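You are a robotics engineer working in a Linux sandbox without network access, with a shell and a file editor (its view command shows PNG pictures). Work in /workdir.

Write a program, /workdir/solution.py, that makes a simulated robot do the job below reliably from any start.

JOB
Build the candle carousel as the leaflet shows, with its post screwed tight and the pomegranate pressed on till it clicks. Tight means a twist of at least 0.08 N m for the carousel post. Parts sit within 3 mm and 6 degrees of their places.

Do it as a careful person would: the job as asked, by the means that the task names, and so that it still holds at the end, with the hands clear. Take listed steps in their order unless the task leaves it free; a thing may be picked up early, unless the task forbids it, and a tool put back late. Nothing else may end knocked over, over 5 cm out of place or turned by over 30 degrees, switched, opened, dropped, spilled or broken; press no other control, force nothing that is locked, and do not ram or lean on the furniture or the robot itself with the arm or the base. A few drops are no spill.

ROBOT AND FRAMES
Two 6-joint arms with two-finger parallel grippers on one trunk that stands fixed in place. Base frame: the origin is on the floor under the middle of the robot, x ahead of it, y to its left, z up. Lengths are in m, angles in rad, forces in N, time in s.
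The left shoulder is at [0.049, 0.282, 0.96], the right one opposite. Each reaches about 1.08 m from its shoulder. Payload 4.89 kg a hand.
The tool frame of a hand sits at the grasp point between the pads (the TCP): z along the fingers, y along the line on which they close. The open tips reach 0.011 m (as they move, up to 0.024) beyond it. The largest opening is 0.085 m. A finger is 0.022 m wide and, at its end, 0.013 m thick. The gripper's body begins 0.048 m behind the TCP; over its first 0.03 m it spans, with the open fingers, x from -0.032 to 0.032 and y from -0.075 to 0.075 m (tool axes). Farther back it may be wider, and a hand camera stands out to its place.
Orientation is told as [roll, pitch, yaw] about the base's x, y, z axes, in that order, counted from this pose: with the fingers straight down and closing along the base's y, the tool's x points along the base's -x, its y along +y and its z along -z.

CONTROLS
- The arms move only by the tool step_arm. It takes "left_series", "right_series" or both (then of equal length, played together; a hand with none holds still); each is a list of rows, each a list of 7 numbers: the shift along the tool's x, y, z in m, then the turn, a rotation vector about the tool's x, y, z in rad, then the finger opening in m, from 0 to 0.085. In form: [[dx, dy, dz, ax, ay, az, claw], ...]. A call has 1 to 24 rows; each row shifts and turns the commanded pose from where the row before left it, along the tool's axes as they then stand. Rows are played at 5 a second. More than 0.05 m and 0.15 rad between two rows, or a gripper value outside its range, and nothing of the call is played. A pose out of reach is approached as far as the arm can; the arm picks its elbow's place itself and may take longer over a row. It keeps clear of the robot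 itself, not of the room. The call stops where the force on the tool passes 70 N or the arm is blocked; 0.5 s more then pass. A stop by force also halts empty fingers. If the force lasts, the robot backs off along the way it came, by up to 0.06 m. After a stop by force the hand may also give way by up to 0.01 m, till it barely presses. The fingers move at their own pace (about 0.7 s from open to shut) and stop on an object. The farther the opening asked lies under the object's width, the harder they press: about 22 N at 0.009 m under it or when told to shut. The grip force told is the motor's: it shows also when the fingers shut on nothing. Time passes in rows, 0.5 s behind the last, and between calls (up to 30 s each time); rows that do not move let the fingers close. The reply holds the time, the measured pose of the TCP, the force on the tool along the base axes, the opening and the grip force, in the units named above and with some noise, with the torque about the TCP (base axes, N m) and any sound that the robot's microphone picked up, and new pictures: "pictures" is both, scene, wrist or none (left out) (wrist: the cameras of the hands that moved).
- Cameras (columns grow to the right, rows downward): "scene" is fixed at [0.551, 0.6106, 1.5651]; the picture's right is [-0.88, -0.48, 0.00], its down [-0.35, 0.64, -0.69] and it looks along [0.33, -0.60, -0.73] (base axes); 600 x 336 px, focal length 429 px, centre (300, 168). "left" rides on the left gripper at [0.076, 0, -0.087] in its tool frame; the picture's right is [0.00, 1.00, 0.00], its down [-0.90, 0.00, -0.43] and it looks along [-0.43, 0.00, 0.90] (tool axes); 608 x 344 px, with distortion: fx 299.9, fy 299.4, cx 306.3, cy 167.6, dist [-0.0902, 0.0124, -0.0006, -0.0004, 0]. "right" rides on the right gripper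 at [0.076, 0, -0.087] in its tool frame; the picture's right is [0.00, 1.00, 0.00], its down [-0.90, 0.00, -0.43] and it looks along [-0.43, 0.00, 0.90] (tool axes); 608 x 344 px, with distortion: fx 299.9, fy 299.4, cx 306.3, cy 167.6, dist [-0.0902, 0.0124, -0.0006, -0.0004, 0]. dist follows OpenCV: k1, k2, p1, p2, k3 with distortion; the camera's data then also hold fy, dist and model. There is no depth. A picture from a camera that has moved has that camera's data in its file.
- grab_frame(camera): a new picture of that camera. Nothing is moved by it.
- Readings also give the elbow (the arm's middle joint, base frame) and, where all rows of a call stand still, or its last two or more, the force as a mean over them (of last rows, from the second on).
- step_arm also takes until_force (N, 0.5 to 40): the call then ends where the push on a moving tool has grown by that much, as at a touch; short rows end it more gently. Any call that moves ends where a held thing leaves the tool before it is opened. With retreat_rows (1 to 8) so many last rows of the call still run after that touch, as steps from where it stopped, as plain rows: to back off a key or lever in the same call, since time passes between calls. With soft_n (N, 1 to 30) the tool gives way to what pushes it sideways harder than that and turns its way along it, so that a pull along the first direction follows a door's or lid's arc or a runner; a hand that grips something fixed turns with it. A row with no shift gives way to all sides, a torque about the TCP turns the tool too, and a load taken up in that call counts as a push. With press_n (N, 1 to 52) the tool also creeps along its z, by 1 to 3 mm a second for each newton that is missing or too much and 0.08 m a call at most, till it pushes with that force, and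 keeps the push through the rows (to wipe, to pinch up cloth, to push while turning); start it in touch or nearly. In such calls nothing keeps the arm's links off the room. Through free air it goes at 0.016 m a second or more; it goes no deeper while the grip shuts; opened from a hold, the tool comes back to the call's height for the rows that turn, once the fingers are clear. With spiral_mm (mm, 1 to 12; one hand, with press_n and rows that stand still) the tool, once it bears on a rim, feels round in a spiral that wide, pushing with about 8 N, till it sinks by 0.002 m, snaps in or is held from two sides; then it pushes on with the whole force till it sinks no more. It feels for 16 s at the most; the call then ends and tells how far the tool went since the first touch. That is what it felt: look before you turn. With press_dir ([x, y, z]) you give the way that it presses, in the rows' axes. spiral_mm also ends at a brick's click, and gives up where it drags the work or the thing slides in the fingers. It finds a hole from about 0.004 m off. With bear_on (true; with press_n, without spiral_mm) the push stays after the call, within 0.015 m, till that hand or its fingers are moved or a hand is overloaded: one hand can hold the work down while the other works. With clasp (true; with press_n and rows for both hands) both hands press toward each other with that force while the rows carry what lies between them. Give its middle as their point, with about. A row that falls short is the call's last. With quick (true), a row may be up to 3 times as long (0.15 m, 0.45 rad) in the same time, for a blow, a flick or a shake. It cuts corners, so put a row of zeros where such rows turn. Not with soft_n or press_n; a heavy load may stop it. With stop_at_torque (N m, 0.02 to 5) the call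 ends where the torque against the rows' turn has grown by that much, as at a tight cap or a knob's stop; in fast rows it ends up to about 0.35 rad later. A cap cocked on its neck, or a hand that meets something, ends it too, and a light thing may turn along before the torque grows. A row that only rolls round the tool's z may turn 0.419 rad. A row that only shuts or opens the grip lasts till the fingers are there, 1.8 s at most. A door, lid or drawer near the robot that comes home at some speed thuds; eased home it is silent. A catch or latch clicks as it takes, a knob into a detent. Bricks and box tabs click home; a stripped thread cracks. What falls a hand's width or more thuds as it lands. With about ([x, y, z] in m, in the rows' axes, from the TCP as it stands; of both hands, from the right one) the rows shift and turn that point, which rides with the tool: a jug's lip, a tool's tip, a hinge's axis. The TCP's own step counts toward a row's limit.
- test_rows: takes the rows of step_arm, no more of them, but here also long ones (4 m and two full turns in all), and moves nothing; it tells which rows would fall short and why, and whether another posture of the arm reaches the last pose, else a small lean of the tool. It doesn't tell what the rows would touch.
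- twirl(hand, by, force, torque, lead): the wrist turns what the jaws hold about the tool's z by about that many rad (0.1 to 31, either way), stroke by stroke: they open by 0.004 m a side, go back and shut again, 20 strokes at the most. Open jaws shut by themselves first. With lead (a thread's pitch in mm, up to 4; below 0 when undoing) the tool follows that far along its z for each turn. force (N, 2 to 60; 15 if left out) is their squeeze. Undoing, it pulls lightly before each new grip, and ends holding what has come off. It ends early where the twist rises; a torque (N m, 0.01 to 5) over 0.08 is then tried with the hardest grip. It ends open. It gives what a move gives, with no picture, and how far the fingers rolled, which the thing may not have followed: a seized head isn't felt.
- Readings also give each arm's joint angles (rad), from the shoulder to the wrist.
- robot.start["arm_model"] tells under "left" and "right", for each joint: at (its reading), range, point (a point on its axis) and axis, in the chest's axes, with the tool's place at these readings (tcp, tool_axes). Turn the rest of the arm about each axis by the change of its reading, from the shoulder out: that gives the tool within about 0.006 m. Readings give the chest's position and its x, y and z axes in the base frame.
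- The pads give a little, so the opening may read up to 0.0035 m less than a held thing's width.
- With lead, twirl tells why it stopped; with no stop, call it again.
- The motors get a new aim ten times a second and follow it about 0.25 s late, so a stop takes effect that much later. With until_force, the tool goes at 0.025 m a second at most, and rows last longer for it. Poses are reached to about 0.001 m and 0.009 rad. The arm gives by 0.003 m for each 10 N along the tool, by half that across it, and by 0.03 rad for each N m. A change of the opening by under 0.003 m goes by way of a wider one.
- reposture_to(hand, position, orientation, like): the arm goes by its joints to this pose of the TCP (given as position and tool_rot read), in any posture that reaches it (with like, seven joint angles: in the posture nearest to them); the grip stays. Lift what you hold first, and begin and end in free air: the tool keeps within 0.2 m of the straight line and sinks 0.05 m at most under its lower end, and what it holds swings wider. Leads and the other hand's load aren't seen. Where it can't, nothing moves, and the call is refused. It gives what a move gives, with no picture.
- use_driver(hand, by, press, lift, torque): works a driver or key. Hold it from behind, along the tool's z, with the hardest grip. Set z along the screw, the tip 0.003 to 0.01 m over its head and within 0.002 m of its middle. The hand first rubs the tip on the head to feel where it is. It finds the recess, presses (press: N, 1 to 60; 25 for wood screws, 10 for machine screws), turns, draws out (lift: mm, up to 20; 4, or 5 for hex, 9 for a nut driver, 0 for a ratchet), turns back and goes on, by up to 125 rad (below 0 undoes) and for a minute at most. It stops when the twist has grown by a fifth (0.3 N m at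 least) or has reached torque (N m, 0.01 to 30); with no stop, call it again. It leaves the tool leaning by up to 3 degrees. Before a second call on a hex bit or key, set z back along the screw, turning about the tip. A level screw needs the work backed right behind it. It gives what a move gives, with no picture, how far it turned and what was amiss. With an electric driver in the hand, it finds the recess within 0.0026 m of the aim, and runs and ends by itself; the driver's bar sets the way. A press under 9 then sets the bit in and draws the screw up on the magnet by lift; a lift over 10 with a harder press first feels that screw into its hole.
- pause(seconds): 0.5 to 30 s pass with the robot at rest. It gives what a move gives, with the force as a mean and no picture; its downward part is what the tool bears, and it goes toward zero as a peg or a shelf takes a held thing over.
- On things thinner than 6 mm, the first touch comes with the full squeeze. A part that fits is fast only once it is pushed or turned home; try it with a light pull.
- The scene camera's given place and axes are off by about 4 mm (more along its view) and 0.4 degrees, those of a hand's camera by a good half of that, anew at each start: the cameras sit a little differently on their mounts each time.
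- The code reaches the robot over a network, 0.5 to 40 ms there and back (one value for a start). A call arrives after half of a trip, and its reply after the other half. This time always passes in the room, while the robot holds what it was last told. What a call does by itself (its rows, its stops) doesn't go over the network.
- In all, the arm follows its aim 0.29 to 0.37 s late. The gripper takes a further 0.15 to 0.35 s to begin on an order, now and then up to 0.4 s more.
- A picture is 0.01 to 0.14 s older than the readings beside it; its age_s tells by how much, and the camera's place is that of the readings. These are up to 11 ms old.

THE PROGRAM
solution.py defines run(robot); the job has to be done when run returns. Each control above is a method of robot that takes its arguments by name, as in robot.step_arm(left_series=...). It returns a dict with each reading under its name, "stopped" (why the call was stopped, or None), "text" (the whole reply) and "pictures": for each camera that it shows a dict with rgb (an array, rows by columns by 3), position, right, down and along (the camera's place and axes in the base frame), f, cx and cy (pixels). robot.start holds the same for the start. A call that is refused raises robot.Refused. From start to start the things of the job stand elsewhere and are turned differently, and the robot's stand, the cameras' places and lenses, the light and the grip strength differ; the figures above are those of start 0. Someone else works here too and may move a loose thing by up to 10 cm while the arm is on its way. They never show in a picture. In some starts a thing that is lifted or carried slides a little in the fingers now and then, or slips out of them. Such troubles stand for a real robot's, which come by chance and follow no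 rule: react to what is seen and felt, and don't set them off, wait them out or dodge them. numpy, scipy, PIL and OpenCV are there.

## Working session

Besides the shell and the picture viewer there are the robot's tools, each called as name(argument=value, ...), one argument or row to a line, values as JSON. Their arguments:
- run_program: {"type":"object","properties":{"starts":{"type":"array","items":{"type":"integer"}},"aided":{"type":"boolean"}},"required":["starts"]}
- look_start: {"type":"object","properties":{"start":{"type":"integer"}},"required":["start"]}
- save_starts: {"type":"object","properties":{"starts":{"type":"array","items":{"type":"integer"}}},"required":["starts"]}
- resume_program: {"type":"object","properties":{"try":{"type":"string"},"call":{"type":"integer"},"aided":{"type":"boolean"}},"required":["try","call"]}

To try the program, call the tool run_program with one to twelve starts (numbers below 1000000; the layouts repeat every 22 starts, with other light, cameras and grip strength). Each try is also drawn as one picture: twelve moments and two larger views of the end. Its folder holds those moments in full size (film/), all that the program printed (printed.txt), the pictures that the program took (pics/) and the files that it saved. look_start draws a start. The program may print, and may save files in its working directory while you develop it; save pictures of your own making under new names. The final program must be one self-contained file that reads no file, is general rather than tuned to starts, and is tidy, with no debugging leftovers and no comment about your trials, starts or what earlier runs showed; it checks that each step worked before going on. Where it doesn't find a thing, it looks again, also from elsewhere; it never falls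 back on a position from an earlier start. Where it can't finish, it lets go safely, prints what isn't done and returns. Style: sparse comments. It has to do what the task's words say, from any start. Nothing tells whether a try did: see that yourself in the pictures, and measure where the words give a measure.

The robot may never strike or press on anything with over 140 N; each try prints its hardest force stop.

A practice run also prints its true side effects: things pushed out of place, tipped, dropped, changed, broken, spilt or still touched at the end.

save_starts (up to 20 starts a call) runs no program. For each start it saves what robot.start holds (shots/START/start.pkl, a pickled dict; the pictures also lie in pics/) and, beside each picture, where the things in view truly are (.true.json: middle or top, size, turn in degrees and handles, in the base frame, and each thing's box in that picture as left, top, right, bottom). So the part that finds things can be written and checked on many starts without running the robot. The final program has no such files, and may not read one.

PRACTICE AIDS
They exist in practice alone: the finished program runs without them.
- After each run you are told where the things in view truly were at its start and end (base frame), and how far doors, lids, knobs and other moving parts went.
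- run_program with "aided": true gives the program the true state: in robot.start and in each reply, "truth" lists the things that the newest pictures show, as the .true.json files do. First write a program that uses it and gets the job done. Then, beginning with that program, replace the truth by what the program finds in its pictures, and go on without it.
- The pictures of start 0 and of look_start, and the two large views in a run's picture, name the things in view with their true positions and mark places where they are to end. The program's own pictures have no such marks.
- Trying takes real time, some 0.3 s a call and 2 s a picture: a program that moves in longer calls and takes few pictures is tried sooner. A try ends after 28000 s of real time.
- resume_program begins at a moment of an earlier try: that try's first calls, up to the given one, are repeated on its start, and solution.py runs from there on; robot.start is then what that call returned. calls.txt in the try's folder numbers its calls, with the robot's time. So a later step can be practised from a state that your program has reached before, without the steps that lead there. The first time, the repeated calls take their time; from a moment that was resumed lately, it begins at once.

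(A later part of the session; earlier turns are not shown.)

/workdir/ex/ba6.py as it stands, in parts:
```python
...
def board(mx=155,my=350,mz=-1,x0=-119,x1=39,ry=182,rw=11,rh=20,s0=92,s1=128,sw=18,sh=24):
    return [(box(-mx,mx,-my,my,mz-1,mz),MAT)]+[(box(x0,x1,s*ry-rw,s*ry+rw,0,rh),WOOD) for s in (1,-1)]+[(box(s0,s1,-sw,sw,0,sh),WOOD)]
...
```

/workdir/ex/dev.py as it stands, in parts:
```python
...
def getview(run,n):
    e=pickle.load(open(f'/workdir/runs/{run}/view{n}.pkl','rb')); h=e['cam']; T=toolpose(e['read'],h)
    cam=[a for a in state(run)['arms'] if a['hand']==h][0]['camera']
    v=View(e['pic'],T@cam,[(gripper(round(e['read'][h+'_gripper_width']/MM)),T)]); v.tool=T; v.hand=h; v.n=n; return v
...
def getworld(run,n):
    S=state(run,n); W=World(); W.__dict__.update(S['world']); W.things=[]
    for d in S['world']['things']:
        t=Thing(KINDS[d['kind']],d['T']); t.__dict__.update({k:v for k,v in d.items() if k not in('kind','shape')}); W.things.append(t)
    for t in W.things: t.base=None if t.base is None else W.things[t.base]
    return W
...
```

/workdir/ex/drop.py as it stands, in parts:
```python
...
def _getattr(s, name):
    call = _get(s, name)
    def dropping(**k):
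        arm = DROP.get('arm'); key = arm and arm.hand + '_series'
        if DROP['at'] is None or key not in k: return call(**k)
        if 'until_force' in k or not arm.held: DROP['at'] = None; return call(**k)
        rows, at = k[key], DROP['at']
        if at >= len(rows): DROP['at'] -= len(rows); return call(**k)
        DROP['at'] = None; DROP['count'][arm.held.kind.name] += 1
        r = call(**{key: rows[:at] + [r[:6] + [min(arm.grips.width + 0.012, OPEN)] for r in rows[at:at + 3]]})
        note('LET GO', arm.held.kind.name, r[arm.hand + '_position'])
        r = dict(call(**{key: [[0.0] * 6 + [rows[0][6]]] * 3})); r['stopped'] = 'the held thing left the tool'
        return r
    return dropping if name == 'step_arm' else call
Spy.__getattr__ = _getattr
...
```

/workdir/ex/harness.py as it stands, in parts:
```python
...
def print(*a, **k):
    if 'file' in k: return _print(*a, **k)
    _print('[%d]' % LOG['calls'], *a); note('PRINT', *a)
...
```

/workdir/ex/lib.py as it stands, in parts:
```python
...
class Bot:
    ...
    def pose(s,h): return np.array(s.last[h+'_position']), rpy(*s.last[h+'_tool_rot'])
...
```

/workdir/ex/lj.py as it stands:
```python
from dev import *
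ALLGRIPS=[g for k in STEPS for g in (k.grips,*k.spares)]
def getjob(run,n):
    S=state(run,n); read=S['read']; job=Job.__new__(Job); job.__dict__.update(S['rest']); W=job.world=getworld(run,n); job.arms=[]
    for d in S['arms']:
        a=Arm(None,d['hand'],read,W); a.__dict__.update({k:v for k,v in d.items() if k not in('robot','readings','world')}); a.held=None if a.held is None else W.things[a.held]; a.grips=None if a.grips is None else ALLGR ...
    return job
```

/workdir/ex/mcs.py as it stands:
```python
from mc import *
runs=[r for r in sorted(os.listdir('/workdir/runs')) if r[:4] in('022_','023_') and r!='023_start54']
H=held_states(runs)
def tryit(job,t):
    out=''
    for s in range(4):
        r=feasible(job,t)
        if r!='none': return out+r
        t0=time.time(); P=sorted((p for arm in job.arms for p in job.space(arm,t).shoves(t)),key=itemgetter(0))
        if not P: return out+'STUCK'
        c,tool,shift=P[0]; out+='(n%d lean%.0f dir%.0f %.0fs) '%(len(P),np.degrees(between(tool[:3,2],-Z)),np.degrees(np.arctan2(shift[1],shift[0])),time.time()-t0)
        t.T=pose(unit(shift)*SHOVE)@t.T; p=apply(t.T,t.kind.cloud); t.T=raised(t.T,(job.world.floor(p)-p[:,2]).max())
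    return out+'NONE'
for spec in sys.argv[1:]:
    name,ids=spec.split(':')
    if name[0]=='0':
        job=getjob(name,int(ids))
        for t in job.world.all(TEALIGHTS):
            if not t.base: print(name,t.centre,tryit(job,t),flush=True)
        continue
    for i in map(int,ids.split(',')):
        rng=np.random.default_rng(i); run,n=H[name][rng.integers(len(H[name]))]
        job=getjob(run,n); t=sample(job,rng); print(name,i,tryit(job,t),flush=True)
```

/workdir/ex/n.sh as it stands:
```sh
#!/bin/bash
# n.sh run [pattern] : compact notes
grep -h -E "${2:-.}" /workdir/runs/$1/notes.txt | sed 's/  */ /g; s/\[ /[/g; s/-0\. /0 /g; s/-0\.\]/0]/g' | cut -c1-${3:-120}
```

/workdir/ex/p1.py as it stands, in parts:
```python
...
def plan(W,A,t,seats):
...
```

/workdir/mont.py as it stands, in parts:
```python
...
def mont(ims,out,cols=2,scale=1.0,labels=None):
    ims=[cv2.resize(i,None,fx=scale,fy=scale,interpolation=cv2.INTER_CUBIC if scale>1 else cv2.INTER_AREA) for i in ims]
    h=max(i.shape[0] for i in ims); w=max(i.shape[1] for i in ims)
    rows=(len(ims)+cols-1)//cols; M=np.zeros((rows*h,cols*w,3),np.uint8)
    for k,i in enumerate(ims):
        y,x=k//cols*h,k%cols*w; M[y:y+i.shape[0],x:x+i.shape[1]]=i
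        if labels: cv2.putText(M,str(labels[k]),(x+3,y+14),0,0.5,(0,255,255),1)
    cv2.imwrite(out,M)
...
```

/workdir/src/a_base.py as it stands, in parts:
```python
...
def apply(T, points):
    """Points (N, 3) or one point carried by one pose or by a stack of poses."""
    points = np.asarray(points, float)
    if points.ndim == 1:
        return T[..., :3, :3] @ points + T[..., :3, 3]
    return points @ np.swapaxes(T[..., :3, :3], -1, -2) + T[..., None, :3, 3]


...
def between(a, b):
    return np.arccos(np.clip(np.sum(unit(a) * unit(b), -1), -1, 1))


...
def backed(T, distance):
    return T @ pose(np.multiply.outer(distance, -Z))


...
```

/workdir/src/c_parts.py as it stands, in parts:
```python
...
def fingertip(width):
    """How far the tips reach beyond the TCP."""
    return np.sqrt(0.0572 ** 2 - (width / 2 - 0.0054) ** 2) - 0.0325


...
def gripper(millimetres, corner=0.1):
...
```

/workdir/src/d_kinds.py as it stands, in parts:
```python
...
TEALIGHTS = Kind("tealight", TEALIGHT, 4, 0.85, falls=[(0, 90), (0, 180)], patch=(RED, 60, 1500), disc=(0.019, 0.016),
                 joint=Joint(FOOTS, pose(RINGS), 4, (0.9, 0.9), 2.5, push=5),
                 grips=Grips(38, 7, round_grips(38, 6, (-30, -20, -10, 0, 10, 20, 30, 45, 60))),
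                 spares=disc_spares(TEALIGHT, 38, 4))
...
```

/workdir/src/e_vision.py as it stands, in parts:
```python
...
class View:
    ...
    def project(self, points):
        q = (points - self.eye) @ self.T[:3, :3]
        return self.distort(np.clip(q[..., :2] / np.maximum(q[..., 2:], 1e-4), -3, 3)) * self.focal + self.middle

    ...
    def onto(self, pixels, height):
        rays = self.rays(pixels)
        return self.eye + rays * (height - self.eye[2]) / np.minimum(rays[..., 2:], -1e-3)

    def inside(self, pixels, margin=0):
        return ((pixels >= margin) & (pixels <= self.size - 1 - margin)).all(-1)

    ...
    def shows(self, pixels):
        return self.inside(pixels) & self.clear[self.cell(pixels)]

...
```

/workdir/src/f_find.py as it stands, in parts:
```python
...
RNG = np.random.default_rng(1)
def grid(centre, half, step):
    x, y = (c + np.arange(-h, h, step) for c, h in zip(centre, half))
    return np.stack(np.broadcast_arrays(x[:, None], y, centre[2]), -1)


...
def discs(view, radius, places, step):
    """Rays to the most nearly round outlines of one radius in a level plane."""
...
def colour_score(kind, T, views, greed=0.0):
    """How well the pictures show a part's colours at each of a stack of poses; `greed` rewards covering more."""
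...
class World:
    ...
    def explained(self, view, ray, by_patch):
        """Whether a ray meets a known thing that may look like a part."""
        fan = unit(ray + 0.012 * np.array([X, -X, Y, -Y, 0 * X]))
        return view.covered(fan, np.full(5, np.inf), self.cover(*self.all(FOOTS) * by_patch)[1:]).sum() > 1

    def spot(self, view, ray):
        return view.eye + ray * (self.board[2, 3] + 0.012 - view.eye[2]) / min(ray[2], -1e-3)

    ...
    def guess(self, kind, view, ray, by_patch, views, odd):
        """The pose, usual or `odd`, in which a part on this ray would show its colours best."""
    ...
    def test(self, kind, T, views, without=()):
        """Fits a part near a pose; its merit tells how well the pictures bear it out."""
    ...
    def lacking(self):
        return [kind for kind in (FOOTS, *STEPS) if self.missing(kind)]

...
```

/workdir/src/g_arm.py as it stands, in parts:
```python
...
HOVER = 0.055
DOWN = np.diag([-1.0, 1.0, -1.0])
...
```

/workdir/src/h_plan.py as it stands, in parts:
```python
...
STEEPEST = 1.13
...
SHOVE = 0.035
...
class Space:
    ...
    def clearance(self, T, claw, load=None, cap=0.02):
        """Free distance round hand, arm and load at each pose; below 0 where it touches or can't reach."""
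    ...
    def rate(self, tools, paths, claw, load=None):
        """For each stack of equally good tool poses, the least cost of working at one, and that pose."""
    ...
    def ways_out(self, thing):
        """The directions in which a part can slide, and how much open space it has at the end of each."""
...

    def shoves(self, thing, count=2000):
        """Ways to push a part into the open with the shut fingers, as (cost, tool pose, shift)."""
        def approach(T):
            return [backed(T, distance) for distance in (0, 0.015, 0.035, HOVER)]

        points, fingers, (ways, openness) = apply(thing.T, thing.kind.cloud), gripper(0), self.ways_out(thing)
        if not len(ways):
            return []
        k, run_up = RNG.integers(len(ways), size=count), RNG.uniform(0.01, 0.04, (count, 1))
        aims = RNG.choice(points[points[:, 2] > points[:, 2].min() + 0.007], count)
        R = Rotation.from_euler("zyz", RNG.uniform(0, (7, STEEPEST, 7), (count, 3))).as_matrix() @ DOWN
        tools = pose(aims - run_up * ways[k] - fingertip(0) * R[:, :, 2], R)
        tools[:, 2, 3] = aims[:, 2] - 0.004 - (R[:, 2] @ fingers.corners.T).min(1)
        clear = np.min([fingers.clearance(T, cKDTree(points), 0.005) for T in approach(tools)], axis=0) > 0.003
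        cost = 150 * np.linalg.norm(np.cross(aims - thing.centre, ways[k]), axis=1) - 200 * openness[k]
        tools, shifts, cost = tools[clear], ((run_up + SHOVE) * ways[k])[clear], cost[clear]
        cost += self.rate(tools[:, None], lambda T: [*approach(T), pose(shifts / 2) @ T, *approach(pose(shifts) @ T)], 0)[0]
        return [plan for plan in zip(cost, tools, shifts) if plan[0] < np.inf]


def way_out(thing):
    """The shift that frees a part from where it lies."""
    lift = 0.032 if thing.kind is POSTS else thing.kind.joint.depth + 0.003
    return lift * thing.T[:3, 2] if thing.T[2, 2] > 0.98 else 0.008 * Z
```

```bash
cd /workdir; ex/n.sh 027_start5 'LET GO|SHOVE|found|heard|refit|lay_down|take vane' 130 | sed -n '/^\[1[789][0-9]\]/,$p' | head -70
```

```text
[171] take vane [0.738 -0.095 0.748] tilt 28 left set 0 grip 37 pitch 0 skew 0.2 lean 18
[172] refit vane True offset 1.6 tilt 27
[181] heard: thud
[181] LET GO vane [0.6722, 0.0175, 0.979]
[182] heard: thud
[212] take vane [0.657 0.172 0.748] tilt 21 right set 0 grip 36 pitch 0 skew 0.0 lean 21
[213] refit vane True offset 1.0 tilt 22
[231] take vane [0.68 -0.187 0.76 ] tilt 4 right set 0 grip 36 pitch 0 skew 0.0 lean 4
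[232] refit vane True offset 1.6 tilt 4
[239] heard: thud
[239] LET GO vane [0.7148, -0.0279, 0.9772]
[242] found vane [0.782 -0.036 0.76 ] tilt 44 merit 1.16
[266] SHOVE vane [0.782 -0.036 0.76 ] tilt 44
[268] refit vane True offset 2.0 tilt 44
[273] refit vane False offset 0.0 tilt 44
[273] found vane [0.782 -0.036 0.759] tilt 44 merit 1.09
[296] SHOVE vane [0.782 -0.036 0.759] tilt 44
[298] refit vane True offset 1.3 tilt 44
[302] refit vane False offset 0.0 tilt 44
[302] found vane [0.782 -0.036 0.761] tilt 45 merit 1.00
[327] SHOVE vane [0.782 -0.036 0.761] tilt 45
[329] refit vane True offset 1.1 tilt 45
[334] refit vane False offset 0.0 tilt 45
[334] found vane [0.789 -0.032 0.759] tilt 46 merit 0.98
[364] take vane [0.789 -0.032 0.759] tilt 46 right set 0 grip 36 pitch 0 skew 0.0 lean 46
[365] refit vane False offset 0.0 tilt 46
[365] found vane [0.783 -0.035 0.76 ] tilt 47 merit 1.04
[386] SHOVE vane [0.783 -0.035 0.76 ] tilt 47
[388] refit vane True offset 2.3 tilt 44
[392] refit vane False offset 0.0 tilt 44
[392] found vane [0.783 -0.036 0.76 ] tilt 44 merit 1.06
[415] take vane [0.783 -0.036 0.76 ] tilt 44 right set 0 grip 8 pitch 0 skew 0.0 lean 44
[416] refit vane True offset 0.7 tilt 45
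[422] LET GO vane [0.7973, 0.0016, 0.8934]
[425] found vane [0.837 -0.024 0.753] tilt 137 merit 1.06
[447] SHOVE vane [0.837 -0.024 0.753] tilt 137
[449] refit vane True offset 2.3 tilt 135
[454] refit vane False offset 0.0 tilt 135
[455] found vane [0.837 -0.025 0.753] tilt 135 merit 1.09
[480] take vane [0.868 0.247 0.749] tilt 27 left set 0 grip 36 pitch 0 skew 0.0 lean 27
[482] refit vane True offset 1.2 tilt 27
[490] heard: thud
[490] LET GO vane [0.8045, 0.0705, 0.9544]
[493] found vane [0.823 0.114 0.749] tilt 27 merit 1.06
[514] SHOVE vane [0.823 0.114 0.749] tilt 27
[517] refit vane True offset 1.2 tilt 27
[521] refit vane False offset 0.0 tilt 27
[521] found vane [0.827 0.115 0.748] tilt 27 merit 1.09
[542] SHOVE vane [0.827 0.115 0.748] tilt 27
[545] refit vane True offset 1.0 tilt 27
[549] refit vane False offset 0.0 tilt 135
[549] refit vane False offset 0.0 tilt 27
[549] found vane [0.836 0.112 0.748] tilt 27 merit 1.01
[550] found vane [0.839 -0.028 0.748] tilt 135 merit 0.84
[572] SHOVE vane [0.839 -0.028 0.748] tilt 135
[574] refit vane True offset 5.8 tilt 136
[574] take vane [0.836 0.112 0.748] tilt 27 left set 0 grip 38 pitch 0 skew 0.4 lean 13
[576] refit vane True offset 2.9 tilt 27
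[591] take vane [0.729 -0.286 0.748] tilt 29 right set 0 grip 44 pitch 15 skew 0.0 lean 25
[593] refit vane True offset 1.0 tilt 30
[609] take vane [0.825 0.373 0.744] tilt 24 left set 0 grip 37 pitch 0 skew 0.2 lean 14
[611] refit vane True offset 1.3 tilt 24
[628] SHOVE vane [0.837 -0.024 0.751] tilt 136
[632] refit vane True offset 1.5 tilt 135
[636] refit vane False offset 0.0 tilt 135
[637] found vane [0.837 -0.025 0.752] tilt 136 merit 1.07
[660] SHOVE vane [0.837 -0.025 0.752] tilt 136
[663] refit vane True offset 1.2 tilt 135
[669] refit vane False offset 0.0 tilt 135
[671] found vane [0.836 -0.024 0.755] tilt 164 merit 0.97
```

```bash
cd /workdir; ex/n.sh 027_start7 'LET GO|SHOVE|found [a-z]|heard|refit|lay_down|take (vane|hub)' 130 | sed -n '/^\[2[12][0-9]\]/,$p' | head -90
```

```text
[212] take hub [0.863 0.09 0.748] tilt 0 left set 0 grip 2 pitch 0 skew 0.0 lean 0
[214] refit hub True offset 0.2 tilt 0
[221] heard: thud
[221] LET GO hub [0.7436, 0.0782, 0.9689]
[357] found hub [0.738 0.095 0.766] tilt 0 merit 0.60
[357] SHOVE hub [0.738 0.095 0.766] tilt 0
[359] refit hub False offset 0.0 tilt 0
[369] found hub [0.731 0.077 0.783] tilt 0 merit 0.97
[369] SHOVE hub [0.731 0.077 0.783] tilt 0
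[371] refit hub True offset 1.3 tilt 1
[376] refit hub False offset 0.0 tilt 1
[419] found hub [0.795 0.225 0.768] tilt 72 merit 0.55
[419] SHOVE hub [0.795 0.225 0.768] tilt 72
[424] refit hub False offset 0.0 tilt 72
[614] found hub [0.911 -0.233 0.762] tilt 156 merit 0.61
[614] SHOVE hub [0.911 -0.233 0.762] tilt 156
[616] refit hub False offset 0.0 tilt 156
[622] found hub [0.737 0.092 0.766] tilt 180 merit 0.75
[622] take hub [0.737 0.092 0.766] tilt 180 right set 1 grip 12 pitch -135 skew 0.0 lean 45
[623] refit hub False offset 0.0 tilt 180
[639] found hub [0.789 0.222 0.767] tilt 102 merit 0.55
[639] SHOVE hub [0.789 0.222 0.767] tilt 102
[642] refit hub False offset 0.0 tilt 102
[709] found hub [0.702 0.227 0.774] tilt 108 merit 0.55
[709] take hub [0.702 0.227 0.774] tilt 108 left set 0 grip 6 pitch 60 skew 0.0 lean 48
[711] refit hub False offset 0.0 tilt 108
[722] found hub [0.807 0.22 0.769] tilt 100 merit 0.62
[722] take hub [0.807 0.22 0.769] tilt 100 left set 0 grip 6 pitch 60 skew 0.0 lean 40
[724] refit hub False offset 0.0 tilt 100
[729] found hub [0.797 0.223 0.775] tilt 103 merit 0.58
[729] take hub [0.797 0.223 0.775] tilt 103 left set 0 grip 6 pitch 60 skew 0.0 lean 43
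[730] refit hub False offset 0.0 tilt 103
[769] found hub [0.695 0.235 0.776] tilt 119 merit 0.55
[769] take hub [0.695 0.235 0.776] tilt 119 left set 1 grip 0 pitch -60 skew 0.0 lean 59
[770] refit hub True offset 25.8 tilt 57
[770] take hub [0.702 0.244 0.788] tilt 57 left set 0 grip 1 pitch -15 skew 0.0 lean 42
[772] refit hub False offset 0.0 tilt 57
[785] found hub [0.799 0.224 0.776] tilt 103 merit 0.57
[785] take hub [0.799 0.224 0.776] tilt 103 left set 0 grip 6 pitch 60 skew 0.0 lean 43
[786] refit hub False offset 0.0 tilt 103
[833] found hub [0.801 -0.122 0.757] tilt 171 merit 0.75
[833] SHOVE hub [0.801 -0.122 0.757] tilt 171
[838] refit hub False offset 0.0 tilt 171
[1034] found hub [0.725 0.108 0.756] tilt 5 merit 0.78
[1034] take hub [0.725 0.108 0.756] tilt 5 left set 0 grip 5 pitch 45 skew 0.0 lean 41
[1036] refit hub False offset 0.0 tilt 5
[1137] found hub [0.737 0.096 0.764] tilt 2 merit 0.70
[1137] SHOVE hub [0.737 0.096 0.764] tilt 2
[1139] refit hub False offset 0.0 tilt 2
[1150] found hub [0.731 0.078 0.781] tilt 0 merit 1.05
[1150] SHOVE hub [0.731 0.078 0.781] tilt 0
[1152] refit hub True offset 2.2 tilt 1
[1157] refit hub False offset 0.0 tilt 1
[1159] found hub [0.741 0.114 0.763] tilt 32 merit 1.00
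[1159] SHOVE hub [0.741 0.114 0.763] tilt 32
[1161] refit hub True offset 1.2 tilt 32
[1165] refit hub False offset 0.0 tilt 32
[1165] found hub [0.742 0.113 0.76 ] tilt 32 merit 0.95
[1165] SHOVE hub [0.742 0.113 0.76 ] tilt 32
[1167] refit hub True offset 2.2 tilt 32
[1172] refit hub False offset 0.0 tilt 32
[1172] found hub [0.742 0.114 0.76 ] tilt 30 merit 0.94
[1172] take hub [0.742 0.114 0.76 ] tilt 30 left set 0 grip 3 pitch 15 skew 0.0 lean 45
[1174] refit hub True offset 2.6 tilt 29
[1183] heard: thud
[1183] LET GO hub [0.7245, 0.0806, 0.971]
[1186] found hub [0.705 0.164 0.748] tilt 180 merit 0.80
[1186] take hub [0.705 0.164 0.748] tilt 180 left set 1 grip 18 pitch 135 skew 0.0 lean 45
[1187] refit hub True offset 0.6 tilt 180
[1194] lay_down hub
[1199] refit hub True offset 26.1 tilt 90
[1199] take hub [0.704 0.29 0.767] tilt 90 left set 0 grip 6 pitch 60 skew 0.0 lean 32
[1201] refit hub True offset 3.7 tilt 90
[1219] take vane [0.905 -0.071 0.749] tilt 28 right set 0 grip 37 pitch 0 skew 0.2 lean 19
[1223] refit vane True offset 0.7 tilt 27
[1233] heard: thud, thud, thud
[1233] LET GO vane [0.6889, 0.0695, 0.9811]
[1234] heard: thud
[1266] take vane [0.809 -0.187 0.76 ] tilt 4 right set 0 grip 36 pitch 0 skew 0.0 lean 4
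[1267] refit vane True offset 0.5 tilt 4
[1274] heard: thud
[1274] LET GO vane [0.7492, -0.064, 0.9377]
[1277] found vane [0.744 -0.09 0.748] tilt 27 merit 1.06
[1305] SHOVE vane [0.744 -0.09 0.748] tilt 27
[1307] refit vane True offset 1.7 tilt 27
[1312] refit vane False offset 0.0 tilt 27
[1312] found vane [0.749 -0.09 0.749] tilt 26 merit 1.13
[1340] SHOVE vane [0.749 -0.09 0.749] tilt 26
[1342] refit vane True offset 1.1 tilt 27
[1347] refit vane False offset 0.0 tilt 27
```

```bash
cd /workdir; for r in 027_start0 027_start3 027_start5 027_start7; do echo $r; for n in $(grep -h "no grip suited" runs/$r/notes.txt | sed 's/^\[\([0-9]*\)\].*/\1/' | head -9); do awk -v n=$n '$1>=n-3 && $1<=n-1 && /until_force/' runs/$r/moves.txt | sed "s/step_arm //; s/{'until_force': /f/; s/the force on the tool changed.*//; s/(.* hand)//" | cut -c1-125 | tail -2; done; done | head -80
```

```text
027_start0
44 right 12 f3} t 143.2 [0.7953, -0.1265, 0.7923] F [-0.6, 0.6, 0.1] w 0.0002 
45 right 14 f4} t 146.7 [0.7432, -0.1422, 0.7927] F [0.4, -0.7, -0.4] w 0.0002 
248 right 11 f3} t 828.0 [0.8758, 0.0031, 0.7757] F [-0.2, 0.1, 0.8] w 0.0 
249 right 13 f4} t 831.3 [0.8625, 0.0521, 0.7757] F [0.3, -0.3, -0.9] w 0.0 
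298 left 12 f3} t 974.8 [0.6702, 0.1246, 0.7852] F [-0.2, 0.7, -0.5] w 0.0 
299 left 17 f4} t 978.9 [0.7359, 0.1067, 0.7857] F [-0.9, 0.3, 0.3] w 0.0 
345 left 12 f3} t 1096.5 [0.7274, 0.1656, 0.7982] F [-0.5, -0.9, -0.4] w 0.0002 
346 left 14 f4} t 1100.0 [0.7148, 0.2161, 0.7978] F [-0.6, 0.3, -0.6] w 0.0002 
352 left 12 f3} t 1126.8 [0.7284, 0.1579, 0.7954] F [-0.4, -0.4, -0.3] w 0.0002 
353 left 17 f4} t 1131.0 [0.7109, 0.2238, 0.795] F [0.1, -1.0, -1.3] w 0.0002 
359 left 11 f3} t 1154.5 [0.721, 0.1916, 0.799] F [-0.3, 1.1, 0.2] w 0.0002 
360 left 16 f4} t 1158.4 [0.7209, 0.2552, 0.7984] F [0.4, 0.7, 0.0] w 0.0002 
367 right 12 f3} t 1186.8 [0.726, 0.1382, 0.7997] F [0.0, 0.6, 1.5] w 0.0 
368 right 16 f4} t 1190.7 [0.7262, 0.1977, 0.8006] F [1.0, -0.1, 0.1] w 0.0 
374 left 12 f3} t 1216.9 [0.7187, 0.2003, 0.7998] F [0.0, -0.6, -0.1] w 0.0002 
375 left 17 f4} t 1221.0 [0.7372, 0.2656, 0.8005] F [0.6, -0.5, 0.0] w 0.0002 
380 left 11 f3} t 1241.1 [0.7167, 0.201, 0.787] F [0.0, -0.4, -0.9] w 0.0002 
381 left 12 f4} t 1244.2 [0.7165, 0.2499, 0.788] F [0.1, -0.3, -2.0] w 0.0002 
027_start3
66 left 12 f3} t 307.5 [0.8031, 0.2061, 0.7929] F [0.5, 0.0, 0.2] w 0.0 
67 left 19 f4} t 310.3 [0.7728, 0.189, 0.7939] F [0.1, 1.1, 1.4] w 0.0 stopped in row 11 : 
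75 right 11 f3} t 341.5 [0.7691, 0.1855, 0.7992] F [0.4, 0.5, -0.4] w 0.0 
76 right 14 f4} t 345.1 [0.7221, 0.1581, 0.8] F [0.2, 0.7, -0.4] w 0.0 
99 right 11 f3} t 411.8 [0.77, 0.123, 0.7714] F [-0.3, 0.2, 0.0] w 0.0 
100 right 16 f4} t 415.6 [0.712, 0.1391, 0.7721] F [-1.2, -0.7, 0.0] w 0.0 
243 left 11 f3} t 758.6 [0.7701, 0.245, 0.7963] F [0.6, -0.2, 0.6] w 0.0001 
244 left 16 f4} t 762.4 [0.7864, 0.3034, 0.7966] F [-0.7, -0.4, -0.7] w 0.0001 
260 left 12 f3} t 803.7 [0.6021, 0.1849, 0.7747] F [-0.1, 0.3, 0.6] w 0.0 
261 left 18 f4} t 808.0 [0.6722, 0.167, 0.7748] F [0.2, 0.0, 0.2] w 0.0 
266 left 11 f3} t 829.8 [0.6826, 0.1488, 0.7965] F [-0.4, -0.4, -0.2] w 0.0 
267 left 12 f4} t 832.9 [0.6375, 0.1617, 0.7962] F [0.4, -0.4, -0.3] w 0.0 
285 left 12 f3} t 891.0 [0.6798, 0.3849, 0.7881] F [-1.0, 0.2, -0.2] w 0.0 
286 left 12 f4} t 894.0 [0.7262, 0.3732, 0.7879] F [-0.6, 0.0, -0.4] w 0.0 
304 right 11 f3} t 941.6 [0.8919, -0.1177, 0.771] F [0.8, -0.1, -0.1] w 0.0 
305 right 13 f4} t 944.5 [0.8924, -0.1541, 0.7711] F [0.7, 0.1, 1.0] w 0.0 stopped in row 12 : 
311 right 12 f3} t 965.0 [0.9, -0.1431, 0.773] F [0.2, -0.3, 0.6] w 0.0 
312 right 16 f4} t 966.7 [0.8999, -0.1561, 0.7735] F [0.0, -0.3, 1.2] w 0.0 stopped in row 6 : 
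027_start5
271 right 12 f3} t 820.6 [0.7385, -0.0545, 0.7902] F [-0.3, 0.0, -0.6] w 0.0 
272 right 18 f4} t 824.9 [0.8084, -0.0546, 0.7896] F [0.3, 0.2, -0.3] w 0.0 
300 right 11 f3} t 926.8 [0.8085, -0.0083, 0.8072] F [0.1, -1.2, -0.5] w 0.0 
301 right 17 f4} t 930.9 [0.7764, -0.0657, 0.8061] F [-0.3, -0.4, 0.1] w 0.0 
332 right 12 f3} t 1039.5 [0.7112, -0.0586, 0.7993] F [-0.4, -0.2, -0.1] w 0.0 
333 right 12 f4} t 1042.6 [0.755, -0.0456, 0.7999] F [1.0, 0.2, 0.2] w 0.0 
390 right 11 f3} t 1250.5 [0.7409, -0.0535, 0.7983] F [0.5, 1.5, 0.0] w 0.0001 
391 right 13 f4} t 1253.8 [0.7896, -0.0521, 0.7984] F [0.2, -0.4, -0.1] w 0.0001 
452 right 11 f3} t 1452.1 [0.8392, -0.0296, 0.7967] F [-0.1, 0.7, 0.0] w 0.0001 
453 right 12 f4} t 1455.2 [0.872, -0.0616, 0.7963] F [0.0, -0.4, 0.3] w 0.0001 
519 left 12 f3} t 1663.2 [0.7868, 0.1159, 0.7724] F [-0.5, -0.4, -0.9] w 0.0 
520 left 15 f4} t 1664.7 [0.7956, 0.1159, 0.7727] F [0.4, 0.3, -0.2] w 0.0 stopped in row 5 : 
547 left 12 f3} t 1761.2 [0.7872, 0.1264, 0.771] F [0.9, 0.8, 0.0] w 0.0 
548 left 16 f4} t 1763.4 [0.8104, 0.1277, 0.7712] F [0.0, 0.2, 0.7] w 0.0 stopped in row 8 : 
634 right 11 f3} t 1998.3 [0.8485, -0.0059, 0.7968] F [0.6, -0.5, -0.1] w 0.0 
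635 right 13 f4} t 2001.6 [0.8852, -0.0409, 0.7959] F [0.5, 0.2, -0.7] w 0.0 
667 left 12 f3} t 2112.8 [0.8137, 0.0112, 0.7929] F [0.1, 0.4, -0.2] w 0.0 
668 left 19 f4} t 2117.3 [0.8645, -0.041, 0.7929] F [-0.5, 0.8, 0.0] w 0.0 
027_start7
29 right 12 f3} t 105.3 [0.7082, 0.1106, 0.7905] F [0.6, 0.5, 0.0] w 0.0 
30 right 13 f4} t 108.6 [0.7564, 0.1235, 0.7909] F [-0.3, -0.3, 0.4] w 0.0 
91 left 11 f3} t 250.5 [0.8122, 0.2957, 0.7879] F [0.1, 0.4, 0.9] w 0.0003 
92 left 13 f4} t 253.7 [0.7652, 0.3089, 0.7884] F [-0.2, -0.2, 0.0] w 0.0003 
374 left 12 f3} t 1630.1 [0.7469, 0.1021, 0.8232] F [-0.3, 0.0, -0.2] w 0.0 
375 left 14 f4} t 1633.5 [0.7622, 0.1534, 0.8224] F [0.0, 0.3, 0.2] w 0.0 
1155 left 12 f3} t 6745.6 [0.6926, 0.0458, 0.8136] F [0.0, -0.3, 0.0] w 0.0 
1156 left 15 f4} t 6748.3 [0.7104, 0.0743, 0.8138] F [0.3, 0.1, 0.7] w 0.0 stopped in row 11 : 
1163 left 12 f3} t 6794.6 [0.7129, 0.1077, 0.807] F [-0.2, 0.5, -0.1] w 0.0 
1164 left 17 f4} t 6798.7 [0.7722, 0.1431, 0.8076] F [0.0, -1.1, 0.2] w 0.0 
1170 left 11 f3} t 6835.0 [0.7153, 0.0718, 0.8043] F [0.0, -0.6, -0.4] w 0.0 
1171 left 17 f4} t 6839.0 [0.7317, 0.1371, 0.803] F [-1.0, 0.4, 0.6] w 0.0 
1310 right 12 f3} t 7220.6 [0.6984, -0.0932, 0.7757] F [-0.2, -0.1, 0.0] w 0.0 
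1311 right 18 f4} t 7223.2 [0.7318, -0.094, 0.7744] F [-0.2, -0.3, 0.6] w 0.0 stopped in row 11 : 
1345 right 12 f3} t 7324.2 [0.7167, -0.0911, 0.7798] F [0.2, 0.2, 0.9] w 0.0 
1346 right 17 f4} t 7326.6 [0.7463, -0.092, 0.7811] F [0.6, 0.7, 0.5] w 0.0 stopped in row 9 : 
1467 left 12 f3} t 7656.2 [0.7576, 0.1469, 0.7799] F [-0.8, 0.1, 0.1] w 0.0001 
1468 left 15 f4} t 7658.1 [0.7768, 0.1411, 0.7809] F [-1.0, -0.6, -0.3] w 0.0001 stopped in row 7 : 
```

```bash
cd /workdir; python - <<'E'
s=open('src/h_plan.py').read()
a=s.index('    def shoves('); b=s.index('def way_out')
new='''    def shoves(self, thing, count=6000):
        """Ways to push a part into the open with the shut fingers, as (cost, tool pose, shift)."""
        def approach(T):
            return [backed(T, distance) for distance in (0, 0.015, 0.035, HOVER)]

        def sweep(T):
            return *approach(T), pose(shifts / 2) @ T, *approach(pose(shifts) @ T)

        points, fingers, (ways, openness) = apply(thing.T, thing.kind.cloud), gripper(0), self.ways_out(thing)
        if not len(ways):
            return []
        k, aims = RNG.integers(len(ways), size=count), RNG.choice(points, count)
        R = Rotation.from_euler("zyz", RNG.uniform(0, (7, STEEPEST, 7), (count, 3))).as_matrix() @ DOWN
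        tools = pose(aims - 0.014 * ways[k] - (fingertip(0) - 0.004) * R[:, :, 2], R)
        poses, tree = [pose(0.005 * ways[k]) @ tools, *approach(tools)], cKDTree(points)
        ahead, *gaps = (fingers.clearance(T, tree, 0.008) for T in poses)
        square = (np.min(gaps, axis=0) > 0.003) & (gaps[0] - ahead > 0.0037)
        k, aims, tools, shifts = k[square], aims[square], tools[square], (SHOVE + 0.005) * ways[k[square]]
        cost = self.rate(tools[:, None], sweep, 0)[0] if len(k) else 0
        cost += 150 * np.linalg.norm(np.cross(aims - thing.centre, ways[k]), axis=1) - 200 * openness[k]
        return [plan for plan in zip(cost, tools, shifts) if plan[0] < np.inf]


'''
open('src/h_plan.py','w').write(s[:a]+new+s[b:])
E
cd ex; sed -i "s/out+='(n%d lean%.0f dir%.0f %.0fs) '%(len(P),/out+='(n%d tip%.0f lean%.0f dir%.0f %.0fs) '%(len(P),1000*(apply(tool,gripper(0).corners[gripper(0).corners[:,2]>0.02])[:,2].min()-job.world.board[2,3]),/" mcs.py
(timeout 280 python mcs.py vane:33,45,64,103,83,87,108,173,61 > /tmp/a.txt 2>&1 &  timeout 280 python mcs.py pomegranate:18,24,62,70 tealight:1,53  026_start3:127 > /tmp/b.txt 2>&1; wait); cat /tmp/a.txt /tmp/b.txt
cat > t3.py <<'E'
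from lj import *
run=sys.argv[1]; p=np.array(eval(sys.argv[2])); lo,hi=int(sys.argv[3]),int(sys.argv[4]); ims=[]; lab=[]
for n in range(lo,hi):
    if not os.path.exists(f'/workdir/runs/{run}/view{n}.pkl'): continue
    v=getview(run,n); c=v.project(p)
    if v.inside(c,15) and v.shows(c) and len(ims)<18:
        ims.append(cv2.resize(cv2.getRectSubPix(v.rgb[...,::-1].astype(np.uint8),(125,125),tuple(map(float,c))),None,fx=2,fy=2,interpolation=cv2.INTER_CUBIC)); lab.append(str(n))
mont(ims,'/workdir/v.png',6,labels=lab)
E
python t3.py 027_start1 '(0.708,-0.103,0.75)' 159 346 && echo ok
```

```text
vane 33 STUCK
vane 45 (n2 tip12 lean48 dir0 35s) spare
vane 64 (n2 tip40 lean59 dir-90 36s) spare
vane 103 STUCK
vane 83 STUCK
vane 87 (n3 tip9 lean48 dir90 33s) spare
pomegranate 18 (n1 tip5 lean34 dir165 38s) spare
pomegranate 24 STUCK
pomegranate 62 (n1 tip8 lean57 dir-30 33s) spare
pomegranate 70 (n1 tip27 lean58 dir-90 39s) direct
tealight 1 (n5 tip5 lean24 dir165 31s) STUCK
ok
```

View /workdir/v.png

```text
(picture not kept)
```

```bash
cd /workdir/ex; ps aux | grep -E "mcs|python" | grep -v grep | head -5; cat > t4.py <<'E'
from lj import *
run='027_start1'; p=np.array((0.708,-0.103,0.753))
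W=getworld(run,159); print([k.name for k in W.lacking()])
for ns in ((160,),(160,161),(161,162),(162,163),(163,165)):
    V=[getview(run,n) for n in ns]; v=V[-1]; level=W.board[2,3]+0.012
    places=grid(v.onto(v.size*(0.5,0.4),level+0.003),(0.3,0.42),0.019/14)
    D=discs(v,0.019,places,0.019/14)
    print(ns,[('%.2f'%s,int(1000*np.linalg.norm(W.spot(v,r)-p)),bool(W.explained(v,r,False))) for s,r in D])
    r=min(D,key=lambda d:np.linalg.norm(W.spot(v,d[1])-p))[1]
    for odd in (False,True,True):
        T=W.guess(TEALIGHTS,v,r,False,V,odd); t=W.test(TEALIGHTS,T,V)
        print('  ',odd,'col %.2f'%colour_score(TEALIGHTS,T[None],V)[0],'tilt %.0f'%np.degrees(between(T[:3,2],Z)),'-> merit %.2f tilt %.0f'%(t.merit,np.degrees(between(t.T[:3,2],Z))),t.centre)
E
timeout 300 python t4.py
```

```text
['tealight']
(160,) [('0.81', 100, True), ('0.77', 185, True), ('0.74', 115, True), ('0.60', 3, False), ('0.46', 176, True), ('0.36', 113, False), ('0.34', 220, True), ('0.32', 306, True)]
   False col 0.26 tilt 32 -> merit 0.00 tilt 0 [ 0.709 -0.106  0.747]
   True col 0.92 tilt 131 -> merit 0.00 tilt 131 [ 0.707 -0.101  0.758]
   True col 0.92 tilt 138 -> merit 0.00 tilt 138 [ 0.703 -0.107  0.769]
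(160, 161) [('0.88', 176, True), ('0.87', 119, True), ('0.83', 102, True), ('0.43', 208, False), ('0.42', 8, False), ('0.41', 293, False), ('0.40', 9, False), ('0.37', 241, False)]
   False col 0.25 tilt 48 -> merit 0.00 tilt 90 [ 0.692 -0.1    0.758]
   True col 0.96 tilt 118 -> merit 0.00 tilt 118 [ 0.698 -0.105  0.759]
   True col 0.96 tilt 136 -> merit 0.00 tilt 136 [ 0.692 -0.101  0.757]
(161, 162) [('0.86', 175, True), ('0.84', 102, True), ('0.84', 129, True), ('0.72', 3, False), ('0.50', 329, True), ('0.49', 321, True), ('0.43', 235, False), ('0.41', 298, True)]
   False col 0.32 tilt 40 -> merit 0.00 tilt 24 [ 0.705 -0.107  0.763]
   True col 0.96 tilt 115 -> merit 0.00 tilt 115 [ 0.71  -0.107  0.759]
   True col 0.96 tilt 135 -> merit 0.00 tilt 135 [ 0.706 -0.102  0.757]
(162, 163) [('0.75', 98, True), ('0.74', 131, True), ('0.71', 170, True), ('0.63', 183, True), ('0.42', 3, False), ('0.37', 299, True), ('0.37', 312, False), ('0.36', 376, True)]
   False col 0.30 tilt 44 -> merit 0.00 tilt 31 [ 0.709 -0.104  0.749]
   True col 0.96 tilt 131 -> merit 0.00 tilt 90 [ 0.701 -0.098  0.758]
   True col 0.96 tilt 119 -> merit 0.00 tilt 119 [ 0.708 -0.105  0.759]
(163, 165) [('0.87', 121, True), ('0.85', 107, True), ('0.82', 191, True), ('0.81', 181, True), ('0.56', 2, False), ('0.46', 208, True), ('0.45', 112, False), ('0.44', 55, False)]
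   False col 0.32 tilt 39 -> merit 0.00 tilt 29 [ 0.707 -0.108  0.746]
   True col 0.95 tilt 142 -> merit 0.00 tilt 142 [ 0.706 -0.112  0.756]
   True col 0.96 tilt 141 -> merit 0.00 tilt 141 [ 0.706 -0.111  0.757]
```

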